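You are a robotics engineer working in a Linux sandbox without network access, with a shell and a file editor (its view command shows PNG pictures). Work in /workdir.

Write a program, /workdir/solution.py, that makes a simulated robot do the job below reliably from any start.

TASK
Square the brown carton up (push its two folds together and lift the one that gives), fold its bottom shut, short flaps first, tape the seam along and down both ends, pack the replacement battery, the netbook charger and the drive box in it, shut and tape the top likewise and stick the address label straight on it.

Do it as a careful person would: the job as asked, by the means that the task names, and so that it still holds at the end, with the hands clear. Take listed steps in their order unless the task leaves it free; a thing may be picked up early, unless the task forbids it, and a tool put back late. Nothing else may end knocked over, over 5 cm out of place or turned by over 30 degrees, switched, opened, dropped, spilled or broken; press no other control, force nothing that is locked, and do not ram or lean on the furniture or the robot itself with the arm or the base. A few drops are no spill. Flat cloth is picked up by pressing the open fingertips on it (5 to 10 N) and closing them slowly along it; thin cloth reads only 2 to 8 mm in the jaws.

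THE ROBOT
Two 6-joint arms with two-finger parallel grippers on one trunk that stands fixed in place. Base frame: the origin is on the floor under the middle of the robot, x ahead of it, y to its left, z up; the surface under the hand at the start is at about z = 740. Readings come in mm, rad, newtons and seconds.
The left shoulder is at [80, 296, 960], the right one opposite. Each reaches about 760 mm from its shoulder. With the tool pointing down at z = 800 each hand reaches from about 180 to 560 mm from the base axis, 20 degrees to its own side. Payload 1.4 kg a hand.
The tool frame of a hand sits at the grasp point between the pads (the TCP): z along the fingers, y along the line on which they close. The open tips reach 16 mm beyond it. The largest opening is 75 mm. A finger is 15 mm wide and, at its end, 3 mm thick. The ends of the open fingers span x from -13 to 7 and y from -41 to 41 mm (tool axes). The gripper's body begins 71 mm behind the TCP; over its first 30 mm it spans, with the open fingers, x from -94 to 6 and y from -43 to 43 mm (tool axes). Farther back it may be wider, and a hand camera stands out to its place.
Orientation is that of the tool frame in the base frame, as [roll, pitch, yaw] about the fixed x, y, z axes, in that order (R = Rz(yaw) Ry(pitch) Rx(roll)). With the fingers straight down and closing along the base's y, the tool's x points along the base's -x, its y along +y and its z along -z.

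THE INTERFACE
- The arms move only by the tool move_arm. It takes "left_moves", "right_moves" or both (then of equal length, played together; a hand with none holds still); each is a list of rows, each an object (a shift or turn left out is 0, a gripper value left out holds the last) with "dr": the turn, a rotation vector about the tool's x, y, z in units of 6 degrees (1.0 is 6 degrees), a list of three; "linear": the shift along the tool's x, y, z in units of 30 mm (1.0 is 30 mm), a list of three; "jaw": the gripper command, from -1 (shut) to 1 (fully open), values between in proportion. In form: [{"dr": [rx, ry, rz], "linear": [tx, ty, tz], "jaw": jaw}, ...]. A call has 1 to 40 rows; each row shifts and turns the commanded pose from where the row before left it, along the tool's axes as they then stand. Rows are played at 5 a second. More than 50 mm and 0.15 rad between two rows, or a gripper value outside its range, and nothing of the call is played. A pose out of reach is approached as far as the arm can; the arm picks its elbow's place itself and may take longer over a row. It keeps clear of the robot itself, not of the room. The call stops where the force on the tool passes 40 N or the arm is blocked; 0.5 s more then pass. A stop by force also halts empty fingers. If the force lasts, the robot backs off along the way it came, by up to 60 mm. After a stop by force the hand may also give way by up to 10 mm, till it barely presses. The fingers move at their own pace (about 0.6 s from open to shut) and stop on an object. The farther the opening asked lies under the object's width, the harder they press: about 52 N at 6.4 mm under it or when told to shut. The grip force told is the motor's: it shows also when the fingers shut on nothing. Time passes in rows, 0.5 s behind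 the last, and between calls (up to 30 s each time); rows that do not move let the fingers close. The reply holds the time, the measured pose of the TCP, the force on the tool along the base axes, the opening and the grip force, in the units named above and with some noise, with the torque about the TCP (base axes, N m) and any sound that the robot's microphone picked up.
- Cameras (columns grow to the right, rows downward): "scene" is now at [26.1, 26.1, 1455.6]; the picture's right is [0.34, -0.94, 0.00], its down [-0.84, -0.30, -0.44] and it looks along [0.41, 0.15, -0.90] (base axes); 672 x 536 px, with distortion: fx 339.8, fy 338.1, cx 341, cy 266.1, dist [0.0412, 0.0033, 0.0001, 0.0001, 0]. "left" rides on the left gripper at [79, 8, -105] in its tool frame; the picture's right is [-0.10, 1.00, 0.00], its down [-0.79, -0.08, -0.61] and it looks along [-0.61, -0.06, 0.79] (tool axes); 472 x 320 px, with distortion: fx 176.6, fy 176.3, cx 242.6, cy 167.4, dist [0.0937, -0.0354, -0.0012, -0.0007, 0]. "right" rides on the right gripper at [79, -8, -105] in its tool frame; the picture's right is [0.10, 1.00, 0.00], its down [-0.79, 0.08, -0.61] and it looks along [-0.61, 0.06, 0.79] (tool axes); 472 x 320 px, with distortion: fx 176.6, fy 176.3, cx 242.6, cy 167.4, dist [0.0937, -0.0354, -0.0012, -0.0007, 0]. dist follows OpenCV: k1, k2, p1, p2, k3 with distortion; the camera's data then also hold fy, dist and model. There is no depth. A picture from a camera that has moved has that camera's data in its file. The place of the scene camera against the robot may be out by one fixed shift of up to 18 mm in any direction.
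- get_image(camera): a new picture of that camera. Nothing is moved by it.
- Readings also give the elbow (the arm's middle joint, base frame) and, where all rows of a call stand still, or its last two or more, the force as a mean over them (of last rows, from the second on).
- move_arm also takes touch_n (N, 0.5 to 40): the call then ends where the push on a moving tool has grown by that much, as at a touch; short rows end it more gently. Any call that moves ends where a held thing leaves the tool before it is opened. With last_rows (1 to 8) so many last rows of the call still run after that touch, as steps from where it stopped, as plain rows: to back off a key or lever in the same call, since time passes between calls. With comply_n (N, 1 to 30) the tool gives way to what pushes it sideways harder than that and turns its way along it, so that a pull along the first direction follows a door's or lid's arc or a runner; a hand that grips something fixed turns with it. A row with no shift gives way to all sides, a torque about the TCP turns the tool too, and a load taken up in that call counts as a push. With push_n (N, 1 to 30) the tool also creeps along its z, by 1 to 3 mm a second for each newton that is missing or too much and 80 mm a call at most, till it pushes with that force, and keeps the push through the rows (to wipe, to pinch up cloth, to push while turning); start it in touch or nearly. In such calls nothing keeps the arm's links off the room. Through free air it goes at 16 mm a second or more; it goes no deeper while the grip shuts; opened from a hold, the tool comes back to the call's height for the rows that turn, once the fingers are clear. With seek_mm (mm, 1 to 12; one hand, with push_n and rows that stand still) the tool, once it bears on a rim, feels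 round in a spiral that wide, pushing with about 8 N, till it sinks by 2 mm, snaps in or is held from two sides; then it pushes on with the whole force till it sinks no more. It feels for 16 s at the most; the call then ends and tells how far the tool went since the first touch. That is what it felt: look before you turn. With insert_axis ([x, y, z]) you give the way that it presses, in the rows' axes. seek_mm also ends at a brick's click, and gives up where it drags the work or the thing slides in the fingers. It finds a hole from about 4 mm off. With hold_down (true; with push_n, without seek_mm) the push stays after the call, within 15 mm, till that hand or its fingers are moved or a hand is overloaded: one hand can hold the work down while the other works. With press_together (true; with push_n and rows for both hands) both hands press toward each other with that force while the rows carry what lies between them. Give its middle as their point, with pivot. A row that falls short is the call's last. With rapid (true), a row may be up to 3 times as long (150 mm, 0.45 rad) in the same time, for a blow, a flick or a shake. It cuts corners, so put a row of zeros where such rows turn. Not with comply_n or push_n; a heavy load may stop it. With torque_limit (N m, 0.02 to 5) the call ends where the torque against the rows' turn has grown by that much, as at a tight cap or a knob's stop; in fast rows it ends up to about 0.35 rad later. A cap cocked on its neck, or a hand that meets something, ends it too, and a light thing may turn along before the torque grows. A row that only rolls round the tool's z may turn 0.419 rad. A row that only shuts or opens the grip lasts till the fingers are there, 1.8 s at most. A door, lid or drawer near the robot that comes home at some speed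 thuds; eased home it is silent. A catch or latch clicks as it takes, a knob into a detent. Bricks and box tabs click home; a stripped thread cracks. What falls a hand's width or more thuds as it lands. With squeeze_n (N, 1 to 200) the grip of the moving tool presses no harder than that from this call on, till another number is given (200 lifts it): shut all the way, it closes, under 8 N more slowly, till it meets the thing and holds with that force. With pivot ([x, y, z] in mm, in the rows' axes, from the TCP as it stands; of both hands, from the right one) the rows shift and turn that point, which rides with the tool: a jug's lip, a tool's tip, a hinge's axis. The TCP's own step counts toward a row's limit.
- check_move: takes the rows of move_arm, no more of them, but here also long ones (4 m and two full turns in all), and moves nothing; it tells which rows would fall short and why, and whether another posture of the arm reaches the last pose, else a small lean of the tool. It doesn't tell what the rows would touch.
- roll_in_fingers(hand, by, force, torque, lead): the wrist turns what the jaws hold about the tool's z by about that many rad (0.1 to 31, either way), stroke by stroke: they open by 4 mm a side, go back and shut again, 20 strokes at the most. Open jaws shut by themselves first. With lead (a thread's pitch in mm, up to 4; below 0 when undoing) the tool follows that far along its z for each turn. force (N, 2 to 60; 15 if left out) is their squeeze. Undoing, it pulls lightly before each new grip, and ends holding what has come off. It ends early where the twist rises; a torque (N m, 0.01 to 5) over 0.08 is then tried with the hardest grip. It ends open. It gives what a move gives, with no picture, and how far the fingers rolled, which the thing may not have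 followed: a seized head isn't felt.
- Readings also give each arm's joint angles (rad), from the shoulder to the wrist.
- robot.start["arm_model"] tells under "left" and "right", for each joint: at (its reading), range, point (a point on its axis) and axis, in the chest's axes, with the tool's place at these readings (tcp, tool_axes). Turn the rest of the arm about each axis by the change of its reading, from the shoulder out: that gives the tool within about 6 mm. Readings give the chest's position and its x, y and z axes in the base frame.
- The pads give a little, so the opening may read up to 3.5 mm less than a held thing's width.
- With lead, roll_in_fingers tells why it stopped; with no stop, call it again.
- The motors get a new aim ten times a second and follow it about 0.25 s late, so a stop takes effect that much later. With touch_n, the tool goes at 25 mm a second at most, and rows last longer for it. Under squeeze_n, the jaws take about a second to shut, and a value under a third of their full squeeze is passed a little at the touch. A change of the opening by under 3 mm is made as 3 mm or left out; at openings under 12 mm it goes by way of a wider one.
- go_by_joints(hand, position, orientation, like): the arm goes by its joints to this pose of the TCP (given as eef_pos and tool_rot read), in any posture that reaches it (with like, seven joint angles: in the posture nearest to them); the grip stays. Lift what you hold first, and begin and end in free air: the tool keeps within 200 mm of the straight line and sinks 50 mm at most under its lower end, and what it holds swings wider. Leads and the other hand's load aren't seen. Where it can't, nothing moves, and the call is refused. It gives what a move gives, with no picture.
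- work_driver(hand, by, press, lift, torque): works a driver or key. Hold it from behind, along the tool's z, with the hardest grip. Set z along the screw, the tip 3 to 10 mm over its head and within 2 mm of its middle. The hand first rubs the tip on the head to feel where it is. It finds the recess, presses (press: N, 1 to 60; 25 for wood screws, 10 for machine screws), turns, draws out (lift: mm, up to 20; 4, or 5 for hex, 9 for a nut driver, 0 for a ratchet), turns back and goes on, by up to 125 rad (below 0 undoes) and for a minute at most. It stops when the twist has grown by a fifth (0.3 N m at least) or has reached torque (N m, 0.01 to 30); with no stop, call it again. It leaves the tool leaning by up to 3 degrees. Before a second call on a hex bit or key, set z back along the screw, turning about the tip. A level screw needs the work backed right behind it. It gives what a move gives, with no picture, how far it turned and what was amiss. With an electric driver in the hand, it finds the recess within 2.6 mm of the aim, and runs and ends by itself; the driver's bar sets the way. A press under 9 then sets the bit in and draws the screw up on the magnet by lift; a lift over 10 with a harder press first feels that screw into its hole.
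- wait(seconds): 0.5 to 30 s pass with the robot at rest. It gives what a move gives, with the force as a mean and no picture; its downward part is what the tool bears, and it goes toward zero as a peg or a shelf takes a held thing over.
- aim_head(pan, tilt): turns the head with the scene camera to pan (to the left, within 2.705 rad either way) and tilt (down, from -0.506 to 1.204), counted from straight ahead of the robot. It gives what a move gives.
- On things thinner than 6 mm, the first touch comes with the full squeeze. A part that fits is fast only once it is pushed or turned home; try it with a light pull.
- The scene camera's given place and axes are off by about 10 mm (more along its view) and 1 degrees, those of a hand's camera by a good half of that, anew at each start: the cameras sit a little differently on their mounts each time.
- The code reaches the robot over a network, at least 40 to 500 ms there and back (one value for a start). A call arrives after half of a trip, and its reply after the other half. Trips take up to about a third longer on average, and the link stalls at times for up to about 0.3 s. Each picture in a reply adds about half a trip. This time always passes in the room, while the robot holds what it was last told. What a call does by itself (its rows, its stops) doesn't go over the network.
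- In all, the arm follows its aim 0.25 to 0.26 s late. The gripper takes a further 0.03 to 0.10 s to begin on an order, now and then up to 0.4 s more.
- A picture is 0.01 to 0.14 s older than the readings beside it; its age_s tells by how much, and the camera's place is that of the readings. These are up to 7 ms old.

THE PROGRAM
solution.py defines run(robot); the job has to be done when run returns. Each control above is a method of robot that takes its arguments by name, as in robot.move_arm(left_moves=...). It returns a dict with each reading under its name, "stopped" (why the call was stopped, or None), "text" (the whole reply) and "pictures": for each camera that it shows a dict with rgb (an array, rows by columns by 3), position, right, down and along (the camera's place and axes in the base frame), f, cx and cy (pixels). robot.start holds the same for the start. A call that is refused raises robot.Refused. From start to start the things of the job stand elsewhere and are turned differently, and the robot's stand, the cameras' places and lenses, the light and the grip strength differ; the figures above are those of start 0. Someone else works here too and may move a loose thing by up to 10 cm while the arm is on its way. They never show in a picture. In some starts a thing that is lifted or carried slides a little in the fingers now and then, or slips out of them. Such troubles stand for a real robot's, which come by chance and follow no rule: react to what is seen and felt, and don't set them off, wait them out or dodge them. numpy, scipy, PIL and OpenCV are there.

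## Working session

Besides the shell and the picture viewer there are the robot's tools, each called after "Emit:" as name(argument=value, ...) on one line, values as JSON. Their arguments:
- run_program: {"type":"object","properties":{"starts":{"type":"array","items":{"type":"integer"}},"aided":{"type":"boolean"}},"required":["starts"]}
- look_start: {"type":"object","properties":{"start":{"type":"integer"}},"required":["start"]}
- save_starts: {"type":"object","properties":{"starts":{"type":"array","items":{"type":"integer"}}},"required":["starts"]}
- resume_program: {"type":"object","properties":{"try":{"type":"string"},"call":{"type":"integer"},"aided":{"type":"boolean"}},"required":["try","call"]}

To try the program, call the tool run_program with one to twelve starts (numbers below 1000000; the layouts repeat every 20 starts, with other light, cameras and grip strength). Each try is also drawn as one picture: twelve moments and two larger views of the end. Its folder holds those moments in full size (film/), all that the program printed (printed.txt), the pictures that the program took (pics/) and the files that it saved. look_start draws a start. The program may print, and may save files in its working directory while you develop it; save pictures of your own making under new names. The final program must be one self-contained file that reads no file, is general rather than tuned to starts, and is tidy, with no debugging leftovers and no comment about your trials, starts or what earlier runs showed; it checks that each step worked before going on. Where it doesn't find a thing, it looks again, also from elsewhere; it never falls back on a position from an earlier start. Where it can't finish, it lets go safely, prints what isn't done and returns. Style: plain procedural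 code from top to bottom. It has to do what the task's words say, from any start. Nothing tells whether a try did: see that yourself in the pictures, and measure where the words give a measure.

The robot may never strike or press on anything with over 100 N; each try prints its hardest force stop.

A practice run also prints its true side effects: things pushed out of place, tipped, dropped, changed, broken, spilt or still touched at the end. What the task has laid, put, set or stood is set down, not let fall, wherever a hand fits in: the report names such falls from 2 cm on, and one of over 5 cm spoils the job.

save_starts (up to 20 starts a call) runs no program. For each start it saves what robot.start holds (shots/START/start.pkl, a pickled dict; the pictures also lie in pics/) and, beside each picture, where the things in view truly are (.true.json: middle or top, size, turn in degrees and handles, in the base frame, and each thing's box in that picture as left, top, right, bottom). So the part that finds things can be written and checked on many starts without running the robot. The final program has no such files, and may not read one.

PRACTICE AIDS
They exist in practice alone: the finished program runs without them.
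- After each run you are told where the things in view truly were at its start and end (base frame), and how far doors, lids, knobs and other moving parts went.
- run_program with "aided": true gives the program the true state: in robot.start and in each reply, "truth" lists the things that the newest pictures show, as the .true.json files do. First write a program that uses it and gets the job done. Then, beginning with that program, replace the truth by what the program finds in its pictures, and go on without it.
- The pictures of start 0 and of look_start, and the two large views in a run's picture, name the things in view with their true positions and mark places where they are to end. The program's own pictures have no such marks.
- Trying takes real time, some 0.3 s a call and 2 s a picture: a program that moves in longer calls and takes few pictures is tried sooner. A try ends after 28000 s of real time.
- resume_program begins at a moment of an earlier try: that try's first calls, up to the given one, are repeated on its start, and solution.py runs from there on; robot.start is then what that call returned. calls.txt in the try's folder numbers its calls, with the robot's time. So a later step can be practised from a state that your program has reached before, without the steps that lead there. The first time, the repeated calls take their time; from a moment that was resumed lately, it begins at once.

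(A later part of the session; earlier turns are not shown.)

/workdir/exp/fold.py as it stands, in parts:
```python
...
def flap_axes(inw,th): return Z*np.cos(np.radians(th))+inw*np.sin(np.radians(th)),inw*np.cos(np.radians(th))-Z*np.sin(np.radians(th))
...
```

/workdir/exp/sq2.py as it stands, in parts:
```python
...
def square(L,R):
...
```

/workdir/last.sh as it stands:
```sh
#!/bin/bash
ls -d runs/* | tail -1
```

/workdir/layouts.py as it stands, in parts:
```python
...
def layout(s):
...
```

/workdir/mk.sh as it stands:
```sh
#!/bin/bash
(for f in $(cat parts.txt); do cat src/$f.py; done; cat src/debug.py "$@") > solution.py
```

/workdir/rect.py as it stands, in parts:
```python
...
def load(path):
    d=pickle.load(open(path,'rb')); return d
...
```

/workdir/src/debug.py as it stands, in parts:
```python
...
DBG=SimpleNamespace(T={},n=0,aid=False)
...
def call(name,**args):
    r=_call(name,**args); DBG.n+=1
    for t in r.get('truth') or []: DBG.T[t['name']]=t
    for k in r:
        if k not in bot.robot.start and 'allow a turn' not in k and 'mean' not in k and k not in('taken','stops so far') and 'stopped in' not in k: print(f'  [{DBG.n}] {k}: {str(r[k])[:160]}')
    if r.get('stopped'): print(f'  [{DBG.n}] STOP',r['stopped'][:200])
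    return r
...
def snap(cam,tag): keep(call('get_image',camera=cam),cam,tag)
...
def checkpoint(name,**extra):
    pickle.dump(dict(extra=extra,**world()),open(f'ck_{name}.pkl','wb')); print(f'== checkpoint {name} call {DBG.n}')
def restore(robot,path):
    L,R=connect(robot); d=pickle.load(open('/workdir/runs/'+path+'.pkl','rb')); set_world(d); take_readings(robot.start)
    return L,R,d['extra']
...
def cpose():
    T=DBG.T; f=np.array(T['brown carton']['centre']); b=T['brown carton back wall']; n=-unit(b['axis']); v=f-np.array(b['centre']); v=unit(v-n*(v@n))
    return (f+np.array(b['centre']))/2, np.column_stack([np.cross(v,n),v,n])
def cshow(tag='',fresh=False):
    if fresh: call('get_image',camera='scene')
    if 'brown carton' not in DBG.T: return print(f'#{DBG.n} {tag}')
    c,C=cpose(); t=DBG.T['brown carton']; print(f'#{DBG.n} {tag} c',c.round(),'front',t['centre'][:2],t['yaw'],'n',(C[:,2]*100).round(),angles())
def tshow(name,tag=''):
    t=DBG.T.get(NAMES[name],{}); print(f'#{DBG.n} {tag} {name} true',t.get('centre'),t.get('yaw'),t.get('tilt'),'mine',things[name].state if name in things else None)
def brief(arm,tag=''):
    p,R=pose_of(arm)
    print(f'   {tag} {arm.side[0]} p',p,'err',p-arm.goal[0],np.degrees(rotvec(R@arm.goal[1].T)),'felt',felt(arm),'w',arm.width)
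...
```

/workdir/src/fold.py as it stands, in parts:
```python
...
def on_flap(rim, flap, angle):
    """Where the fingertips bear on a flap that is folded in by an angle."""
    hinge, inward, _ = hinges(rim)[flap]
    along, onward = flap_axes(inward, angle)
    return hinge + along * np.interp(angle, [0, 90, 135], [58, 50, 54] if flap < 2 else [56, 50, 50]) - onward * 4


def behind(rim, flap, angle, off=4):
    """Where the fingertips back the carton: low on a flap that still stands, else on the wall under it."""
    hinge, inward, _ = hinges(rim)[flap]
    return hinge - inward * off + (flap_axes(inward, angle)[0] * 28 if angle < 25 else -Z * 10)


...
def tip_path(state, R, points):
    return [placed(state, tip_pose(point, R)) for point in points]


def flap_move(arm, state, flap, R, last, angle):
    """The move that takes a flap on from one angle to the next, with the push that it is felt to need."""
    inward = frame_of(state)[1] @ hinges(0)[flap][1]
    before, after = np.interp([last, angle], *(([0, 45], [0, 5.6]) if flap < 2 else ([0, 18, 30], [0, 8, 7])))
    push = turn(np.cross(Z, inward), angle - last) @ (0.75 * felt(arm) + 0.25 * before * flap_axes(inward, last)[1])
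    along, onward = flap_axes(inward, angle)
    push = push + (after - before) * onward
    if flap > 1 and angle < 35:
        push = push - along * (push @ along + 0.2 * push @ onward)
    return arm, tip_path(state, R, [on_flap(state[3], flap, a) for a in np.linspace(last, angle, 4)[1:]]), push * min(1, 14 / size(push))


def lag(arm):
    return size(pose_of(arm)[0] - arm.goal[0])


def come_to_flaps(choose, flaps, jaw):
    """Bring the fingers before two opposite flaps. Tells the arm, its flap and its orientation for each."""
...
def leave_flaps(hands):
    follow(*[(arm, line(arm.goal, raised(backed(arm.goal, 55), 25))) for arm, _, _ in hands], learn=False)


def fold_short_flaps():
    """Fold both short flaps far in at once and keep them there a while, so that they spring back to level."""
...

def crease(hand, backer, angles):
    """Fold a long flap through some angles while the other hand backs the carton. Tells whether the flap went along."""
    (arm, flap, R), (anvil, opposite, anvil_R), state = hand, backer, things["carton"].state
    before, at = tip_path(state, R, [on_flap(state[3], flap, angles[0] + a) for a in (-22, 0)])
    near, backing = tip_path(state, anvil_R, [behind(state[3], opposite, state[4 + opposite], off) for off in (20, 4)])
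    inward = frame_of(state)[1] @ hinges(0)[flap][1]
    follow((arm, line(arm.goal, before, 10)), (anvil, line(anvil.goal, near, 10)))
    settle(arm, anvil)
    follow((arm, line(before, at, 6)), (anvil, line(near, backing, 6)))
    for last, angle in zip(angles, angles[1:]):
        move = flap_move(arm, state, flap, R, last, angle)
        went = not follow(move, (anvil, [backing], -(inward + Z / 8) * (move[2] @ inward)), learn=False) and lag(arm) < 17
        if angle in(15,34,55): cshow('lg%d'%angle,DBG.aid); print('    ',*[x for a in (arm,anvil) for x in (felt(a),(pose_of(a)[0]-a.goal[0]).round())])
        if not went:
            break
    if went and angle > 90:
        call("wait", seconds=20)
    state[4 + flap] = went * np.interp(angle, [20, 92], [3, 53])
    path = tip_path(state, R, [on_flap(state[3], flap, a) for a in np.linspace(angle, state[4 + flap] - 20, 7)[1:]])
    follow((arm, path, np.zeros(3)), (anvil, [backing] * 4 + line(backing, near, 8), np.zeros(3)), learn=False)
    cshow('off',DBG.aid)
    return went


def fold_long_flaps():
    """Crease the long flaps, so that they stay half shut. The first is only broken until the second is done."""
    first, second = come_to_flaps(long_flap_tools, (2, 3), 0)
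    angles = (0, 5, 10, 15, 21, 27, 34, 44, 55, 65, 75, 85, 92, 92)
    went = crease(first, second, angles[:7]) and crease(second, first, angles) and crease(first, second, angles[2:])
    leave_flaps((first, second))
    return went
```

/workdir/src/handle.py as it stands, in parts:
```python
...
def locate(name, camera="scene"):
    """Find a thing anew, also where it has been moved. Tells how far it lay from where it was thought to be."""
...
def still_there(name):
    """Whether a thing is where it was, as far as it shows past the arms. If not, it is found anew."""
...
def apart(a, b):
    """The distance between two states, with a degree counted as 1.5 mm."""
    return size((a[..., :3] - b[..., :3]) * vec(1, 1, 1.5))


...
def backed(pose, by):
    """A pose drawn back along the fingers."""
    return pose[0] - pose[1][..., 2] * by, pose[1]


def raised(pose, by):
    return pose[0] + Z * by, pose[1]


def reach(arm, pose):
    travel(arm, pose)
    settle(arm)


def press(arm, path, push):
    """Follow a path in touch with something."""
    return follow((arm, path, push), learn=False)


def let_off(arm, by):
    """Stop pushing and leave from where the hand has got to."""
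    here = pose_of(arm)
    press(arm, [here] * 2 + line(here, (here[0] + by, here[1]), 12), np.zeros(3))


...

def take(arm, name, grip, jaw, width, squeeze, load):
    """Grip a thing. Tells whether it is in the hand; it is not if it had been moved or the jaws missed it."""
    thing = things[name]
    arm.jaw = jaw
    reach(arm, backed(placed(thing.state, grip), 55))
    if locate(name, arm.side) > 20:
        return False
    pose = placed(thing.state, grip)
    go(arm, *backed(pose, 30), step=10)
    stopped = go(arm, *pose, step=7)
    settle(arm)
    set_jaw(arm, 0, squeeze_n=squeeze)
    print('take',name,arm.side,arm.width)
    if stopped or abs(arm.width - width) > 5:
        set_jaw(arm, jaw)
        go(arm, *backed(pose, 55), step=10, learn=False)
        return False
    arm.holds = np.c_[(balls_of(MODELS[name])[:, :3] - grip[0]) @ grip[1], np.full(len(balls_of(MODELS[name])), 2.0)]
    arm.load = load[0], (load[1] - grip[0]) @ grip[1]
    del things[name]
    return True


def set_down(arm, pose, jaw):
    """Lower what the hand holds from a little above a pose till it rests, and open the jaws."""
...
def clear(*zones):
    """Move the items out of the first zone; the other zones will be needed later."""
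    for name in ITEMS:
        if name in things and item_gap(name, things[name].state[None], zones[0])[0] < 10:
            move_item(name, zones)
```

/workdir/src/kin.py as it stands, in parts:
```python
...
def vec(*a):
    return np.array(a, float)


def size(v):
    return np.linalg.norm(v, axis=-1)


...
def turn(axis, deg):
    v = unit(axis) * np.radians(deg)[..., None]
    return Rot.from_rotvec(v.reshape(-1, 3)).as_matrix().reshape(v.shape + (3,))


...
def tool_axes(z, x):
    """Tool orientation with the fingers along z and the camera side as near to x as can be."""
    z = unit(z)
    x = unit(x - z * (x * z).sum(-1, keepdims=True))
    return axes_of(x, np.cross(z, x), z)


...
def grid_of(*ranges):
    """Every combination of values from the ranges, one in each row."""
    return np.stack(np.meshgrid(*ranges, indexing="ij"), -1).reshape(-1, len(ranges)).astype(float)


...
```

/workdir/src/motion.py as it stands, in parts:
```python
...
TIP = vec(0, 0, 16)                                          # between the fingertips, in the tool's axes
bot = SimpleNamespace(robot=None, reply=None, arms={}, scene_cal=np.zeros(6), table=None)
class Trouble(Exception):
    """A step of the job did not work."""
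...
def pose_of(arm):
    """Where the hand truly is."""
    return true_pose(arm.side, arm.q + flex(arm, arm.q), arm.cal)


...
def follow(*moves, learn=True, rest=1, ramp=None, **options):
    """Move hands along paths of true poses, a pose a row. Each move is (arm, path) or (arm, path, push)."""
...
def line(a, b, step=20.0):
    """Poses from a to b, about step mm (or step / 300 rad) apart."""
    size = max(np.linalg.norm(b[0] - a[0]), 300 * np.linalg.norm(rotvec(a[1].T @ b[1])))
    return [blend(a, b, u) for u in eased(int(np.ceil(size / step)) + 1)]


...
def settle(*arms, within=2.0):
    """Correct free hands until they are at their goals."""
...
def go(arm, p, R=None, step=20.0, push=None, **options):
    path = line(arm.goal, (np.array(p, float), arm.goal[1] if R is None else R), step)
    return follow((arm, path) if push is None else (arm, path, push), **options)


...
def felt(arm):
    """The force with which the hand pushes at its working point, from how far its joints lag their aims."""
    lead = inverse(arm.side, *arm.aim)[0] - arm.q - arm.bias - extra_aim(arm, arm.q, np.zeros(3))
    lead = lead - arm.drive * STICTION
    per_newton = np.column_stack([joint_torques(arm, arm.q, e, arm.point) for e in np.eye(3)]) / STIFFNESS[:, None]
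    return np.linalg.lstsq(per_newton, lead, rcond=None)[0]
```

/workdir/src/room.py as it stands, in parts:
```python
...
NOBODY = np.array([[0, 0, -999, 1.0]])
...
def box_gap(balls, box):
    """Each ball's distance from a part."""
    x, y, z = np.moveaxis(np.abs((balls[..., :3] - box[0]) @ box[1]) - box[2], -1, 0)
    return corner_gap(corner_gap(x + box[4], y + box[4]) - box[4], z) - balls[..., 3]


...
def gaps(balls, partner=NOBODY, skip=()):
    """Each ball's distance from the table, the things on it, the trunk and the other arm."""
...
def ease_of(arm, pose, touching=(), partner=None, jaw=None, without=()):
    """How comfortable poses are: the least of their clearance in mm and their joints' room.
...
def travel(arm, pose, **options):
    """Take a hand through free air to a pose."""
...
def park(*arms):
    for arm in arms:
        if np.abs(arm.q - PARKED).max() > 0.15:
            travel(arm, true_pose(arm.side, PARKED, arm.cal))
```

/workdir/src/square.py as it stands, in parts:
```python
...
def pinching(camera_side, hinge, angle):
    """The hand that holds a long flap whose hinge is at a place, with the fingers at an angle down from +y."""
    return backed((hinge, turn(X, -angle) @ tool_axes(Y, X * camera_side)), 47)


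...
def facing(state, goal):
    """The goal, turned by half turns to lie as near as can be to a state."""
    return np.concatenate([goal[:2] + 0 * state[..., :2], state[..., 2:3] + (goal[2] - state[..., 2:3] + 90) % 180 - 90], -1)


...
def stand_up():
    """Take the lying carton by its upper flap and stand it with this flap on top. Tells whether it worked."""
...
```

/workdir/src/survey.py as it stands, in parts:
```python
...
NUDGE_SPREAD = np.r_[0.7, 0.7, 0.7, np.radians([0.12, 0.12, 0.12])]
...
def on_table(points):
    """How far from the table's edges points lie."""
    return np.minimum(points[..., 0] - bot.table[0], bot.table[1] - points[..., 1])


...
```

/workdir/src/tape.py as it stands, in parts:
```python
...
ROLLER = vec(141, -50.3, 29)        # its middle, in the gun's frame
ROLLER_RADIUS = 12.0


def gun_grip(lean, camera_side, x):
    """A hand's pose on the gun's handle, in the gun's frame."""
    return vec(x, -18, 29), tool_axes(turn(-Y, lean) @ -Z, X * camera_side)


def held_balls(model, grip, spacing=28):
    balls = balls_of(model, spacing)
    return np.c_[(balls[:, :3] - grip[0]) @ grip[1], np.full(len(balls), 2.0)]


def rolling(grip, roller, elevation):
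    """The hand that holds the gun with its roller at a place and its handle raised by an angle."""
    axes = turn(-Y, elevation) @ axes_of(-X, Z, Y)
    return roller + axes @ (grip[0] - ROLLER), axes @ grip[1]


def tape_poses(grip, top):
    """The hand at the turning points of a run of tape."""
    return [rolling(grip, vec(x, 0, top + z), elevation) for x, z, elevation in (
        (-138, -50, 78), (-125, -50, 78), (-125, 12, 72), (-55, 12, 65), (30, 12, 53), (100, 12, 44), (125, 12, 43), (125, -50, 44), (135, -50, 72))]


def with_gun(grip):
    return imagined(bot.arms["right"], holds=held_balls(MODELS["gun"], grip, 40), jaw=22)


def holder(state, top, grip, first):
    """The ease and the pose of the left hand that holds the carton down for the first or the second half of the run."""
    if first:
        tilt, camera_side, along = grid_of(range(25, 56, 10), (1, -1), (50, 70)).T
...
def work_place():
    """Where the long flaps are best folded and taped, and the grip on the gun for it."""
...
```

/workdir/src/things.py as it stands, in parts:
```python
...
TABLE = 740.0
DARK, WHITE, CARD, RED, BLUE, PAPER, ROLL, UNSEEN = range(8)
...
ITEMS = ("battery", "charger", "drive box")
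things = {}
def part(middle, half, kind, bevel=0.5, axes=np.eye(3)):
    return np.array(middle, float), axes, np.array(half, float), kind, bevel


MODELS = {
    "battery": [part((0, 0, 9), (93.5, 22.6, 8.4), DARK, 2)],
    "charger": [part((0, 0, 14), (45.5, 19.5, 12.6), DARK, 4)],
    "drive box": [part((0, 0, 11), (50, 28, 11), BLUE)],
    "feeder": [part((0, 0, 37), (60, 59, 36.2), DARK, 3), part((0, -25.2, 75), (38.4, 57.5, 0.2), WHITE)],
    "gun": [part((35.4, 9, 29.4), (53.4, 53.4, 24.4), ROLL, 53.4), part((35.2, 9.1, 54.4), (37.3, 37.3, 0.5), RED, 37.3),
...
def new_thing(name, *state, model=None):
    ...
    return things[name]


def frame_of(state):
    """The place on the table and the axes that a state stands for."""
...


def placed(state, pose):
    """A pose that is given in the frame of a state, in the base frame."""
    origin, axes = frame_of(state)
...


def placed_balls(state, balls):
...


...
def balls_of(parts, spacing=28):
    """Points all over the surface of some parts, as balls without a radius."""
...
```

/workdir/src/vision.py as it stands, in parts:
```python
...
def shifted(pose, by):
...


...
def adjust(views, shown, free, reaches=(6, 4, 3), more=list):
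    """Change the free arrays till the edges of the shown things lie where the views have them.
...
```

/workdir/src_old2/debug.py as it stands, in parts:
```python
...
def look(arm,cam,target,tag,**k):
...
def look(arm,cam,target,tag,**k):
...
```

```bash
cd /workdir; python - <<'E'
s=open('src/handle.py').read()
s=s.replace('''    arm.holds = np.c_[(balls_of(MODELS[name])[:, :3] - grip[0]) @ grip[1], np.full(len(balls_of(MODELS[name])), 2.0)]
    arm.load = load[0], (load[1] - grip[0]) @ grip[1]
''','''    arm.holds, arm.load = held_balls(MODELS[name], grip), (load[0], (load[1] - grip[0]) @ grip[1])
''')
s=s.replace('''def take(arm, name''','''def held_balls(model, grip, spacing=28):
    balls = balls_of(model, spacing)
    return np.c_[(balls[:, :3] - grip[0]) @ grip[1], np.full(len(balls), 2.0)]


def grip_seen(arm, name, grip, cameras):
    """The hand's pose in the frame of what it holds, as some cameras show it: the thing may have slid between the pads."""
    views, (p, R) = [look(camera) for camera in cameras], pose_of(arm)

    def slid(by):
        return shifted(grip, np.r_[grip[1] @ by[:3], grip[1] @ np.radians(by[3:])])

    def model(by):
        at, axes = slid(by)[0], R @ slid(by)[1].T
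        return [(p + axes @ (middle - at) - Z * TABLE, axes @ own, *rest) for middle, own, *rest in MODELS[name]]

    thing = SimpleNamespace(model=model, state=np.zeros(9))
    free = [(thing.state, 0, vec(1e-3, 1e-3, 1e-3, 6, 0.7, 5, 0.7, 4, 0.7))] + [(view.nudge, 0, 2 * NUDGE_SPREAD) for view in views]
    fits = adjust(views, [thing], free, (9, 6, 4, 3))
    print('   in hand',name,cameras,np.round(fits,2),thing.state[3:]); DBG.held=thing
    return slid(thing.state[3:]) if max(fits) > 0.4 else grip


def take(arm, name''')
open('src/handle.py','w').write(s)
s=open('src/tape.py').read()
a=s.index('def held_balls'); b=s.index('def rolling')
s=s[:a]+s[b:]
s+='''

def lifting_ease(states, grip):
    poses = placed(states, grip)
    return np.minimum(*[ease_of(bot.arms["right"], pose, ("table",), NOBODY, 50, ITEMS + ("gun", "carton")) for pose in (poses, backed(poses, 55))])


def ready_place():
    """Where the gun is laid, turned to the left, so that the hand can take it the way it needs for taping."""
    home = things["gun"].state
    states = home + grid_of(range(-120, 61, 15), range(-60, 61, 15), range(20, 111, 10))
    balls = placed_balls(states, balls_of(MODELS["gun"], 40))
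    work = part(vec(*bot.work[:2], TABLE), (150, 120, 99), CARD, 1, turn(Z, bot.work[2]))
    ease = np.min([lifting_ease(states, bot.grip), lifting_ease(states, TURNING_GRIP), box_gap(balls, work).min(1),
                   gaps(balls, skip=ITEMS + ("gun", "carton", "table")).min(1), on_table(balls).min(1) + 40,
                   balls[..., 1].min(1) - home[1] + 230], axis=0)
    k=np.argmax(np.minimum(ease, 20) - apart(states, home) / 30); print('ready',home,states[k],ease[k],lifting_ease(home[None],TURNING_GRIP))
    return states[np.argmax(np.minimum(ease, 20) - apart(states, home) / 30)]


def take_gun(grip):
    left, right = bot.arms.values()
    park(left)
    if not any(take(right, "gun", grip, 50, 21.5, 200, (4.5, vec(20, 0, 29))) for _ in range(4)):
        raise Trouble("the tape gun could not be gripped")
    go(right, *raised(right.goal, 40), step=8)


def put_gun(grip, goal):
    right = bot.arms["right"]
    travel(right, raised(placed(goal, grip), 40))
    pose = placed(goal, grip_seen(right, "gun", grip, ("right",)))
    go(right, *raised(pose, 20), step=8)
    set_down(right, pose, 50)
    new_thing("gun", *goal)
    go(right, *backed(pose, 55), step=10)
    locate("gun", "right"); tshow('gun')


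def turn_gun(goal):
    clear(placed_balls(goal, balls_of(MODELS["gun"])))
    take_gun(TURNING_GRIP)
    put_gun(TURNING_GRIP, goal)


def roll(state, top, grip, stops):
    """Take the roller through stops: its place along the seam and over the top, the handle's rise, and its push along and up."""
    right = bot.arms["right"]
    for last, stop in zip(stops, stops[1:]):
        steps = np.linspace(last[:3], stop[:3], int(size((vec(*stop) - last)[:3] * vec(1, 1, 2)) / 5) + 3)[1:]
        path = [placed(state, rolling(grip, vec(x, 0, top + z), elevation)) for x, z, elevation in steps]
        stopped = follow((right, path, frame_of(state)[1] @ vec(stop[3], 0, stop[4])), learn=False, rest=2)
        p,R=pose_of(right); o,F=frame_of(state); cshow('',DBG.aid); print('      ',stop,'at',((p+R@right.point-o)@F-Z*top).round(),'f',(felt(right)@F).round())
        if stopped:
            return False
    return True


def tape():
    """Hold the long flaps shut and run a strip of tape along their seam and down both ends."""
    left, right = bot.arms.values()
    carton = things["carton"]
    carton.state[2] = facing(bot.work, carton.state)[2]
    ready, state, top, grip = things["gun"].state, carton.state[:3].copy(), carton.state[3] + 3, bot.grip
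    first, second = (placed(state, holder(state, top, grip, first)[1]) for first in (True, False))
    take_gun(grip)
    travel(right, placed(state, rolling(grip, vec(-150, 0, top + 25), 75)))
    left.jaw = 50
    reach(left, raised(first, 58))
    still_there("carton")
    left.jaw = 30
    follow((left, line(left.goal, first, 6) + [first] * 2, -Z * 17), ramp=50, learn=False)
    carton.state[6:8] = 90
    cshow('held',DBG.aid); brief(left); settle(right); checkpoint('h')
    for cams in (('right',),('left',),('scene',)): grip_seen(right, "gun", grip, cams); heldshow()
    grip = grip_seen(right, "gun", grip, ("right", "left", "scene")); heldshow()
    right.point = (ROLLER - grip[0]) @ grip[1]
    go(right, *placed(state, rolling(grip, vec(-140, 0, top + UP_THE_FIRST_END[0][1]), UP_THE_FIRST_END[0][2])), step=8)
    settle(right)
    roll(state, top, grip, UP_THE_FIRST_END)
    snap('left','t1')
    let_off(left, Z * 45 + frame_of(state)[1][:, 0] * 30)
    left.jaw = 0
    reach(left, raised(second, 30))
    press(left, line(left.goal, second, 6) + [second] * 2, -Z * 15); brief(left); checkpoint('i',grip=grip)
    roll(state, top, grip, UP_THE_FIRST_END[-1:] + DOWN_THE_LAST_END)
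    right.point = TIP
    let_off(left, Z * 50)
    park(left)
    put_gun(grip, ready)
'''
s=s.replace('''ROLLER_RADIUS = 12.0
''','''UP_THE_FIRST_END = [(-140, -52, 78, 0, 0), (-126, -52, 78, 1, 0), (-125, -52, 78, 6, 0), (-125, -32, 76, 6, 1), (-125, -16, 74, 4, 1),
                    (-125, -9, 73, 0, 1), (-124, 14, 72, 0, 1), (-110, 15, 70, 1, 0), (-107, 12, 70, 1, -5), (-100, 12, 69, 1, -12),
                    (-55, 12, 65, 1, -12)]
DOWN_THE_LAST_END = [(20, 12, 54, 1, -12), (92, 12, 44, 1, -11), (102, 12, 43, 1, -1), (126, 12, 42, 1, 0), (127, -12, 42, 0, -1),
                     (125, -18, 42, -5, -1), (125, -52, 44, -5, -1), (125, -52, 58, -2, -1), (135, -54, 72, 0, -1), (160, -40, 72, 0, 0)]
''').replace('''def rolling''','''TURNING_GRIP = gun_grip(0, -1, -52)


def rolling''')
open('src/tape.py','w').write(s)
open('src/debug.py','a').write('''def heldshow():
    m=DBG.held.model(DBG.held.state[3:]); A=m[0][1]; o=m[0][0]+Z*TABLE-A@vec(35.4,9,29.4); t=DBG.T.get('red tape gun',{}); print('      centre',o+A@vec(0,0,29),'true',t.get('centre'),'z',A[:,2]*100,'roller',o+A@ROLLER,{k:v for k,v in t.items() if k not in('name','box','centre','size')})
''')
E
cat > exp/f4.py <<'E'
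def run(robot):
    L,R,_=restore(robot,'047_start33/ck_c'); DBG.aid=True
    things['carton'].state=np.r_[things['carton'].state[:3],161,0,0,0,0,0]
    bot.work,bot.grip=work_place()
    locate('carton')
    assert stand_up(); locate('carton'); cshow('up',True); checkpoint('d'); assert cpose()[1][2,2]<-.99
    assert fold_short_flaps(); locate('carton'); checkpoint('e')
    assert fold_long_flaps(); locate('carton'); cshow('creased',True); checkpoint('f')
    bot.home=things['gun'].state.copy(); turn_gun(ready_place()); checkpoint('g')
    tape(); locate('carton'); cshow('taped',True); checkpoint('j'); views('taped')
E
./mk.sh exp/f4.py; cat > t19.py <<'E'
exec(open('off.py').read()); exec(open('layouts.py').read())
for s in map(int,sys.argv[1:]):
    if not layout(s): continue
    print(s,end=' '); bot.work,bot.grip=work_place(); ready_place()
E
export OMP_NUM_THREADS=1 OPENBLAS_NUM_THREADS=1; (python t19.py 0 1 2 4 5 6 > tmp/a.txt 2>&1 & python t19.py 9 11 12 13 17 > tmp/b.txt 2>&1; wait); cat tmp/a.txt tmp/b.txt | grep -v work; grep -n "def facing" -A3 src/square.py
```

```text
ready [ 393.5 -280.    11. ] [ 393.5 -310.    51. ] 21.19021025948737 [68.3]
ready [ 579.4 -333.5   -6.4] [ 549.4 -363.5   53.6] 21.33716355118155 [19.7]
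ready [ 429.8 -449.    -7.4] [ 414.8 -479.    32.6] 20.147291183776616 [57.4]
ready [ 445.2 -472.1   -2.4] [ 445.2 -472.1   37.6] 27.017418106846335 [52.]
ready [ 468.3 -437.3   -3.6] [ 453.3 -452.3   36.4] 20.466890510546968 [50.5]
ready [ 488.5 -528.9   16. ] [ 488.5 -528.9   36. ] 26.876168492842172 [30.1]
ready [ 495.  -464.5    5.1] [ 465.  -479.5   35.1] 21.293581783309556 [40.]
ready [ 516.5 -508.7    6.8] [ 501.5 -508.7   36.8] 23.43052107775311 [24.2]
ready [ 367.4 -346.4   -1.3] [ 352.4 -361.4   38.7] 22.645358282236558 [48.]
ready [ 467.6 -363.1    2. ] [ 437.6 -393.1   42. ] 20.307754957083617 [54.9]
ready [ 419.  -456.1    9.9] [ 404.  -471.1   29.9] 21.569739495189058 [57.6]
146:def facing(state, goal):
147-    """The goal, turned by half turns to lie as near as can be to a state."""
148-    return np.concatenate([goal[:2] + 0 * state[..., :2], state[..., 2:3] + (goal[2] - state[..., 2:3] + 90) % 180 - 90], -1)
149-
```

Emit:
resume_program(try="047_start33", call=165, aided=true)

```text
start 33: the program crashed; ended at 696 s after 145 calls; force stops 0; side effects: none; picture: runs/055_start33/film.png
truly, at the start (base frame, mm): brown carton middle [249.0, 105.0, 742.0], turned -74.0 degrees; replacement battery middle [371.0, 323.0, 749.0], turned 168.0 degrees; brown carton inside top [211.0, 94.0, 813.0], turned -74.0 degrees; netbook charger middle [498.0, 48.0, 754.0], turned 109.0 degrees; drive box middle [516.0, 206.0, 751.0], turned 175.0 degrees; address label middle [506.0, -178.0, 815.0], turned -98.0 degrees; brown carton back wall middle [287.0, -30.0, 751.0], turned to 178.0 degrees (shut 90.0, open 0.0); brown carton back bottom flap middle [209.0, -52.0, 751.0], turned to 0.0 degrees (shut 90.0, open 0.0); brown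 carton back top flap middle [366.0, -8.0, 751.0], turned to 0.0 degrees (shut 90.0, open 0.0); brown carton left top flap middle [313.0, 165.0, 748.0], turned to 0.0 degrees (shut 90.0, open 0.0); brown carton front bottom flap middle [171.0, 83.0, 742.0], turned to 0.0 degrees (shut 90.0, open 0.0); brown carton left wall middle [238.0, 143.0, 748.0], turned to 2.0 degrees (shut 90.0, open 0.0); brown carton front top flap middle [328.0, 127.0, 742.0], turned to 0.0 degrees (shut 90.0, open 0.0); brown carton left bottom flap middle [164.0, 122.0, 748.0], turned to 0.0 degrees (shut 90.0, open 0.0); label feeder middle [531.0, -182.0, 777.0], turned -98.0 degrees; red tape gun middle [460.0, -357.0, 769.0], turned 2.0 degrees
truly, at the end (base frame, mm): brown carton middle [397.0, -48.0, 856.0], turned -11.0 degrees; replacement battery middle [371.0, 323.0, 749.0], turned 168.0 degrees; brown carton inside top [411.0, 23.0, 896.0], turned -11.0 degrees; netbook charger middle [551.0, 340.0, 754.0], turned 110.0 degrees; drive box middle [533.0, 239.0, 751.0], turned 152.0 degrees; address label middle [506.0, -178.0, 815.0], turned -98.0 degrees; brown carton back bottom flap middle [430.0, 81.0, 936.0], turned to 17.3 degrees (shut 90.0, open 0.0); brown carton front bottom flap middle [397.0, -47.0, 938.0], turned to 1.4 degrees (shut 90.0, open 0.0); brown carton back wall middle [432.0, 92.0, 856.0], turned to 92.8 degrees (shut 90.0, open 0.0); brown carton left bottom flap middle [339.0, 36.0, 899.0], turned to 89.2 degrees (shut 90.0, open 0.0); brown carton right bottom flap middle [489.0, 8.0, 899.0], turned to 89.6 degrees (shut 90.0, open 0.0); brown carton left wall middle [305.0, 44.0, 856.0], turned to 87.2 degrees (shut 90.0, open 0.0); brown carton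 right wall middle [524.0, 0.0, 856.0], turned to 87.2 degrees (shut 90.0, open 0.0); brown carton back top flap middle [432.0, 92.0, 775.0], turned to -0.2 degrees (shut 90.0, open 0.0); brown carton front top flap middle [397.0, -47.0, 775.0], turned to 1.6 degrees (shut 90.0, open 0.0); brown carton left top flap middle [306.0, 44.0, 779.0], turned to 1.3 degrees (shut 90.0, open 0.0)
truly, parts that move: brown carton back wall turns from 90 (shut) to 0 (open) degrees: 178 at the start, 85.7 to 178 on the way, 92.8 at the end; brown carton back bottom flap turns from 90 (shut) to 0 (open) degrees: 0 at the start, -15.5 to 38.2 on the way, 17.3 at the end; brown carton back top flap turns from 90 (shut) to 0 (open) degrees: 0 at the start, -0.2 to 3 on the way, -0.2 at the end; brown carton left top flap turns from 90 (shut) to 0 (open) degrees: 0 at the start, 0 to 1.4 on the way, 1.3 at the end; brown carton front bottom flap turns from 90 (shut) to 0 (open) degrees: 0 at the start, 0 to 13.4 on the way, 1.4 at the end; brown carton left wall turns from 90 (shut) to 0 (open) degrees: 2 at the start, 2 to 94.3 on the way, 87.2 at the end; brown carton front top flap turns from 90 (shut) to 0 (open) degrees: 0 at the start, -1.2 to 2.1 on the way, 1.6 at the end; brown carton left bottom flap turns from 90 (shut) to 0 (open) degrees: 0 at the start, 0 to 149.8 on the way, 89.2 at the end
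 -2.6] [ 0. -5. -1.]
#235 sh60 c [373.  70. 856.] front [301.0, 67.0] -88.0 n [  -0.   -0. -100.] bbf:-8 lbf:62 lw:91 rbf:63
     [-0.6 -2.9 -3.9] [2. 2. 0.] [-0.3  3.6 -3.8] [-0. -2. -1.]
#245 sh148 c [375.  71. 856.] front [303.0, 68.0] -88.0 n [  -0.   -0. -100.] bbf:-8 lbf:148 lw:90 rbf:149
     [ 0.5  2.9 -5.1] [ 2. -2.  5.] [ 1.1 -2.5 -4.6] [0. 4. 5.]
#247 sh148 c [376.  71. 856.] front [304.0, 68.0] -88.0 n [  -0.   -0. -100.] bbf:-8 lbf:148 lw:90 rbf:149
     [ 0.8  3.2 -6.8] [ 2. -2.  4.] [ 1.1 -3.  -5.2] [1. 4. 4.]
#251 off c [375.  71. 856.] front [303.0, 68.0] -88.0 n [  -0.   -0. -100.] bbf:-8 lbf:89 lw:90 rbf:89
   fit carton scene 0.69 [375.3  74.  -87.1 161.   83.9  87.5   2.2 -13.3   0.4]
== checkpoint e call 255
drag [375.3  74.  -87.1] [425.  20. -10.] left 1.0 -1.0 -30.0 0.0 120 11
   fit carton scene 0.63 0.63 0.65 [375.5  75.  -87.3 161.   82.2  87.2   1.5 -23.3   1.1]
#270 dragged c [416.  25. 858.] front [400.0, -45.0] -11.0 n [   1.    2. -100.] lbf:89 lw:87 rbf:89
    l p [439.1 102.4 951.4] err [-0.2  1.1  0.4] [0.1 0.  0. ] felt [-0. -0. -0.] w 2.7
   fit carton scene 0.56 0.62 0.62 0.62 [419.1  26.7  -9.6 161.   84.9  83.7   2.   -8.6   2.4]
tools 27 [-0. -7. -7.] [-0. -7.  7.] [ 0.  7. -7.] [-0. -7. -7.]
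   fit carton scene 0.72 [419.7  27.8 -10.6 161.   86.4  83.7   0.5  -6.6   2. ]
#291 lg15 c [417.  25. 856.] front [400.0, -45.0] -11.0 n [  -0.   -0. -100.] bbf:24 fbf:6 lbf:89 lw:87 rbf:89
     [-0.8 -4.1 -2.4] [-3. -4.  0.] [ 1.3  5.5 -0.9] [-1.  2.  1.]
#295 lg34 c [417.  25. 856.] front [400.0, -45.0] -11.0 n [  -0.   -0. -100.] bbf:38 fbf:6 lbf:89 lw:87 rbf:89
     [ 0.2 -4.2 -4.1] [-2. -1.  1.] [ 0.9  3.5 -0.6] [-1.  1.  1.]
#297 off c [415.  28. 856.] front [400.0, -42.0] -9.0 n [  -0.   -0. -100.] bbf:17 lbf:89 lw:87 rbf:89
#305 lg15 c [416.  24. 858.] front [400.0, -46.0] -10.0 n [  -1.   -3. -100.] bbf:27 fbf:11 lbf:89 lw:87 rbf:89
     [ 1.4  5.9 -2. ] [-4. -3. -6.] [-1.  -5.4 -0.7] [-1. -1.  0.]
#309 off c [414.  22. 856.] front [397.0, -48.0] -11.0 n [  -0.   -0. -100.] bbf:17 lbf:89 lw:87 rbf:89
Traceback (most recent call last):
  File "solution.py", line 1884, in run
    assert fold_long_flaps(); locate('carton'); cshow('creased',True); checkpoint('f')
           ~~~~~~~~~~~~~~~^^
AssertionError
```

```bash
cd /workdir; f=$(./last.sh)/printed.txt; head -c -2800 $f | cut -c1-170 | grep -v "^   fit\|^     \[\| sh[0-9]"
```

```text
work [425.  20. 170.] [-61.   14.1  22.8] 45.79188779573411 23.864037509441566
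landing 11.338074546520044 left -1 [390.  80. -90.]
move charger 7 left [531. 100. 110.] [555. 350. 110.] 15.0
take charger left 39.9
   jaw 32 30.7 flap in tool [ 1. -3. -3.] err [7. 1. 6.] bbf:-15 lw:94
   jaw 0 3.6 flap in tool [-3. -6. -4.] err [-1. -2. -4.] bbf:-13 lw:89
#204 shut c [368.  70. 864.] front [327.0, 73.0] -93.0 n [ 82.  -4. -57.] bbf:-13 lw:89
3.6
#209 hang c [326.  78. 920.] front [260.0, 79.0] -90.0 n [ 41.  -0. -91.] bbf:-10 lw:89
#211 touch c [330.  75. 884.] front [264.0, 76.0] -90.0 n [ 41.  -1. -91.] bbf:-10 lw:89
    l p [373.3  78.8 989.8] err [ 4.  -1.2 -3. ] [-0.4 -0.1 -0. ] felt [-0.9  0.1  1.7] w 2.5
   jaw 42 41.8 flap in tool [ -9. -19.  16.] err [3. 2. 6.] bbf:-8 lw:88
#214 down c [372.  72. 856.] front [301.0, 73.0] -89.0 n [  -0.   -0. -100.] bbf:-8 lw:88
    l p [463.7  81.5 957.1] err [3.2 1.5 6.3] [-0.7 -1.2 -0.1] felt [-0.3  0.4 -1.3] w 41.8
#219 up c [373.  72. 856.] front [302.0, 73.0] -88.0 n [  -0.   -0. -100.] bbf:-8 lw:88
== checkpoint d call 219
too
```

```bash
cd /workdir; python - <<'E'
s=open('src/square.py').read()
s=s.replace("tool_axes(Y, X * camera_side)), 47)","tool_axes(Y, X * camera_side)), 35)")
open('src/square.py','w').write(s)
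s=open('src/fold.py').read()
s=s.replace("[0] * 28 if angle < 25","[0] * 16 if angle < 25")
s=s.replace('''    along, onward = flap_axes(inward, angle)
    push = push + (after - before) * onward
    if flap > 1 and angle < 35:
        push = push - along * (push @ along + 0.2 * push @ onward)
''','''    along, onward = flap_axes(inward, angle)
    push = push + (after - before) * onward - along * (push @ along) / 2
''').replace("([0, 18, 30], [0, 8, 7])","([0, 18, 30], [0, 8.5, 7.5])")
s=s.replace("and lag(arm) < 17","and lag(arm) < 24")
s=s.replace('''def crease(hand, backer, angles):
    """Fold a long flap through some angles while the other hand backs the carton. Tells whether the flap went along."""
    (arm, flap, R), (anvil, opposite, anvil_R), state = hand, backer, things["carton"].state
    before, at = tip_path(state, R, [on_flap(state[3], flap, angles[0] + a) for a in (-22, 0)])
''','''def crease(hand, backer):
    """Fold a long flap down and keep it there a while, with the other hand behind the carton. Tells whether it went down."""
    (arm, flap, R), (anvil, opposite, anvil_R), state = hand, backer, things["carton"].state
    angles = (0, 5, 10, 15, 21, 27, 34, 44, 55, 65, 75, 85, 92, 92)
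    before, at = tip_path(state, R, [on_flap(state[3], flap, a) for a in (-25, 0)])
''').replace('''    if went and angle > 90:
        call("wait", seconds=20)
    state[4 + flap] = went * np.interp(angle, [20, 92], [3, 53])
''','''    if went:
        call("wait", seconds=20)
        state[4 + flap] = 53
''').replace("if angle in(15,34,55): cshow","if angle in(15,21,34,55): cshow")
a=s.index('def fold_long_flaps')
s=s[:a]+'''def fold_long_flaps():
    """Crease the long flaps so that they stay half shut, first the stiffer one, which the carton has not hung from."""
    hands = sorted(come_to_flaps(long_flap_tools, (2, 3), 0), key=lambda hand: hand[1])
    went = all(things["carton"].state[4 + hand[1]] > 42 or crease(hand, backer) for hand, backer in (hands, hands[::-1]))
    leave_flaps(hands)
    return went
'''
open('src/fold.py','w').write(s)
E
cat > exp/f5.py <<'E'
def run(robot):
    L,R,_=restore(robot,'055_start33/ck_e'); DBG.aid=True
    assert fold_long_flaps(); locate('carton'); cshow('creased',True); checkpoint('f')
    bot.home=things['gun'].state.copy(); turn_gun(ready_place()); checkpoint('g')
    tape(); locate('carton'); cshow('taped',True); checkpoint('j'); views('taped')
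E
./mk.sh exp/f5.py; cat > show.sh <<'E'
#!/bin/bash
# the part of printed.txt that the reply did not show
head -c -2900 $(./last.sh)/printed.txt | cut -c1-${1:-175}
E
chmod +x show.sh
```

```text
(no output)
```

Emit:
resume_program(try="055_start33", call=255, aided=true)

```text
start 33: the program crashed; ended at 728 s after 72 calls; force stops 0; side effects: none; picture: runs/056_start33/film.png
truly, at the start (base frame, mm): brown carton middle [249.0, 105.0, 742.0], turned -74.0 degrees; replacement battery middle [371.0, 323.0, 749.0], turned 168.0 degrees; brown carton inside top [211.0, 94.0, 813.0], turned -74.0 degrees; netbook charger middle [498.0, 48.0, 754.0], turned 109.0 degrees; drive box middle [516.0, 206.0, 751.0], turned 175.0 degrees; address label middle [506.0, -178.0, 815.0], turned -98.0 degrees; brown carton back wall middle [287.0, -30.0, 751.0], turned to 178.0 degrees (shut 90.0, open 0.0); brown carton back bottom flap middle [209.0, -52.0, 751.0], turned to 0.0 degrees (shut 90.0, open 0.0); brown carton back top flap middle [366.0, -8.0, 751.0], turned to 0.0 degrees (shut 90.0, open 0.0); brown carton left top flap middle [313.0, 165.0, 748.0], turned to 0.0 degrees (shut 90.0, open 0.0); brown carton front bottom flap middle [171.0, 83.0, 742.0], turned to 0.0 degrees (shut 90.0, open 0.0); brown carton left wall middle [238.0, 143.0, 748.0], turned to 2.0 degrees (shut 90.0, open 0.0); brown carton front top flap middle [328.0, 127.0, 742.0], turned to 0.0 degrees (shut 90.0, open 0.0); brown carton left bottom flap middle [164.0, 122.0, 748.0], turned to 0.0 degrees (shut 90.0, open 0.0); label feeder middle [531.0, -182.0, 777.0], turned -98.0 degrees; red tape gun middle [460.0, -357.0, 769.0], turned 2.0 degrees
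truly, at the end (base frame, mm): brown carton middle [374.0, 47.0, 856.0], turned -9.0 degrees; replacement battery middle [371.0, 323.0, 749.0], turned 168.0 degrees; brown carton inside top [386.0, 118.0, 896.0], turned -9.0 degrees; netbook charger middle [551.0, 340.0, 754.0], turned 110.0 degrees; drive box middle [533.0, 239.0, 751.0], turned 152.0 degrees; address label middle [506.0, -178.0, 815.0], turned -98.0 degrees; brown carton back bottom flap middle [397.0, 193.0, 938.0], turned to -5.7 degrees (shut 90.0, open 0.0); brown carton right bottom flap middle [460.0, 106.0, 899.0], turned to 89.2 degrees (shut 90.0, open 0.0); brown carton front bottom flap middle [379.0, 75.0, 924.0], turned to 52.9 degrees (shut 90.0, open 0.0); brown carton back wall middle [396.0, 189.0, 856.0], turned to 89.7 degrees (shut 90.0, open 0.0); brown carton right wall middle [496.0, 100.0, 856.0], turned to 90.3 degrees (shut 90.0, open 0.0); brown carton left bottom flap middle [310.0, 131.0, 899.0], turned to 88.9 degrees (shut 90.0, open 0.0); label feeder middle [531.0, -182.0, 777.0], turned -98.0 degrees; brown carton left wall middle [275.0, 136.0, 856.0], turned to 90.3 degrees (shut 90.0, open 0.0); brown carton front top flap middle [374.0, 48.0, 775.0], turned to 1.3 degrees (shut 90.0, open 0.0); brown carton back top flap middle [396.0, 188.0, 775.0], turned to 1.6 degrees (shut 90.0, open 0.0)
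truly, parts that move: brown carton back wall turns from 90 (shut) to 0 (open) degrees: 178 at the start, 85.7 to 178 on the way, 89.7 at the end; brown carton back bottom flap turns from 90 (shut) to 0 (open) degrees: 0 at the start, -15.5 to 0.3 on the way, -5.7 at the end; brown carton back top flap turns from 90 (shut) to 0 (open) degrees: 0 at the start, -0.1 to 3 on the way, 1.6 at the end; brown carton left top flap turns from 90 (shut) to 0 (open) degrees: 0 at the start, 0 to 1.4 on the way, 1.3 at the end; brown carton front bottom flap turns from 90 (shut) to 0 (open) degrees: 0 at the start, 0 to 90.3 on the way, 52.9 at the end; brown carton left wall turns from 90 (shut) to 0 (open) degrees: 2 at the start, 2 to 94.3 on the way, 90.3 at the end; brown carton front top flap turns from 90 (shut) to 0 (open) degrees: 0 at the start, 0 to 10.1 on the way, 1.3 at the end; brown carton left bottom flap turns from 90 (shut) to 0 (open) degrees: 0 at the start, 0 to 149.8 on the way, 88.9 at the end
 85.5   3.2 -24.2  -0.5]
#271 dragged c [418.  26. 857.] front [403.0, -45.0] -11.0 n [  -0.   -0. -100.] lbf:89 lw:88 rbf:89
    l p [438.2 102.1 950.5] err [-1.1  0.8 -0.5] [ 0.2  0.3 -0. ] felt [0. 0. 0.] w 2.7
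   fit carton scene 0.58 0.68 [420.7  26.6  -9.9 161.   86.2  84.1   1.8  -8.2   1.2]
tools 27 [-0. -7. -7.] [-0. -7.  7.] [ 0.  7. -7.] [-0. -7. -7.]
   fit carton scene 0.66 [421.7  28.9 -10.4 161.   89.2  84.4  -0.4  -6.    1.6]
#290 lg15 c [416.  17. 857.] front [400.0, -53.0] -10.0 n [  -0.   -1. -100.] bbf:-4 fbf:26 lbf:89 lw:87 rbf:89
     [ 0.8  6.3 -2. ] [3. 6. 5.] [-1.1 -6.3  0. ] [-2. -2. -3.]
#292 lg21 c [415.  16. 856.] front [399.0, -54.0] -10.0 n [  -0.   -0. -100.] bbf:-4 fbf:33 lbf:89 lw:87 rbf:89
     [ 0.3  5.4 -2. ] [2. 6. 2.] [-0.7 -5.9 -0.7] [-3. -3. -0.]
#295 lg34 c [415.  17. 856.] front [399.0, -53.0] -10.0 n [  -0.   -0. -100.] bbf:-4 fbf:39 lbf:89 lw:87 rbf:89
     [ 0.1  4.  -3.5] [2. 2. 4.] [-0.7 -2.9 -0.1] [-1. -2. -1.]
#298 lg55 c [415.  17. 856.] front [399.0, -53.0] -10.0 n [  -0.   -0. -100.] bbf:-4 fbf:63 lbf:89 lw:87 rbf:89
     [-0.4  2.9 -5. ] [2. 3. 0.] [-0.7 -2.6 -0. ] [-1. -2. -1.]
#306 off c [415.  17. 856.] front [399.0, -53.0] -10.0 n [  -0.   -0. -100.] bbf:-5 fbf:53 lbf:89 lw:87 rbf:90
#315 lg15 c [389.  43. 886.] front [375.0, -15.0] -13.0 n [ 20.  53. -83.] bbf:-5 fbf:53 lbf:89 lw:87 rbf:89
     [-1.  -4.3 -2.6] [-2. -6. 10.] [1.  4.9 0.6] [-3. -0. -4.]
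#317 lg21 c [390.  42. 884.] front [373.0, -16.0] -15.0 n [ 19.  51. -84.] bbf:-5 fbf:53 lbf:89 lw:87 rbf:89
     [-1.3 -6.2 -4.4] [ 1. -2.  8.] [1.6 5.9 0.1] [-5. -2. -5.]
#320 lg34 c [384.  36. 876.] front [366.0, -24.0] -14.0 n [ 12.  47. -88.] bbf:-5 fbf:53 lbf:89 lw:87 rbf:89
     [-2.4 -8.8 -6.2] [6. 5. 3.] [ 2.4  8.6 -0.6] [-9. -8. -8.]
#323 lg55 c [384.  33. 873.] front [366.0, -24.0] -14.0 n [ 12.  45. -89.] bbf:-5 fbf:53 ftf:10 lbf:89 lw:87 rbf:89
     [ -3.1 -12.5 -13.5] [15. 11.  9.] [ 2.7 10.6 -0.6] [-11. -13. -12.]
#326 off c [377.  56. 867.] front [366.0, -24.0] -14.0 n [  5.  28. -96.] bbf:-5 fbf:52 lbf:89 lw:90 rbf:89
Traceback (most recent call last):
  File "solution.py", line 1877, in run
    assert fold_long_flaps(); locate('carton'); cshow('creased',True); checkpoint('f')
           ~~~~~~~~~~~~~~~^^
AssertionError
```

```bash
cd /workdir; ./show.sh 200 | grep -v "^   fit carton"
```

```text
(no output)
```

```bash
cd /workdir; python - <<'E'
s=open('src/fold.py').read()
s=s.replace("[0] * 16 if angle < 25","[0] * 16 if angle < 35")
s=s.replace('''def crease(hand, backer):
    """Fold a long flap down and keep it there a while, with the other hand behind the carton. Tells whether it went down."""
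    (arm, flap, R), (anvil, opposite, anvil_R), state = hand, backer, things["carton"].state
    angles = (0, 5, 10, 15, 21, 27, 34, 44, 55, 65, 75, 85, 92, 92)
    before, at = tip_path(state, R, [on_flap(state[3], flap, a) for a in (-25, 0)])
''','''def crease(hand, backer, far):
    """Fold a long flap to an angle, with the other hand behind the carton. Tells whether it went there."""
    (arm, flap, R), (anvil, opposite, anvil_R), state = hand, backer, things["carton"].state
    angles = [a for a in (0, 5, 10, 15, 21, 27, 34, 44, 55, 65, 75, 85, 92, 92) if min(state[4 + flap], 40) - 6 < a <= far]
    before, at = tip_path(state, R, [on_flap(state[3], flap, angles[0] + a) for a in (-25, 0)])
    slope = np.tan(np.radians(state[4 + opposite] + 8)) if state[4 + opposite] < 35 else 0.1
''').replace("-(inward + Z / 8) * (move[2] @ inward)","-(inward + Z * slope) * max(move[2] @ inward, 0)").replace('''    if went:
        call("wait", seconds=20)
        state[4 + flap] = 53
''','''    if went and far > 90:
        call("wait", seconds=20)
    state[4 + flap] = went * np.interp(far, [34, 92], [16, 53])
''').replace("if angle in(15,21,34,55): cshow","if angle in(15,34,55): cshow")
a=s.index('def fold_long_flaps')
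s=s[:a]+'''def fold_long_flaps():
    """Crease the long flaps so that they stay half shut. A push on a stiff flap tips the carton unless it is backed
    as high up, so the first flap is only broken until the second is done."""
    first, second = sorted(come_to_flaps(long_flap_tools, (2, 3), 0), key=lambda hand: hand[1])
    went = all(things["carton"].state[4 + hand[1]] > far * 0.45 or crease(hand, backer, far)
               for hand, backer, far in ((first, second, 34), (second, first, 92), (first, second, 92)))
    leave_flaps((first, second))
    return went
'''
open('src/fold.py','w').write(s)
E
./mk.sh exp/f5.py
```

```text
(no output)
```

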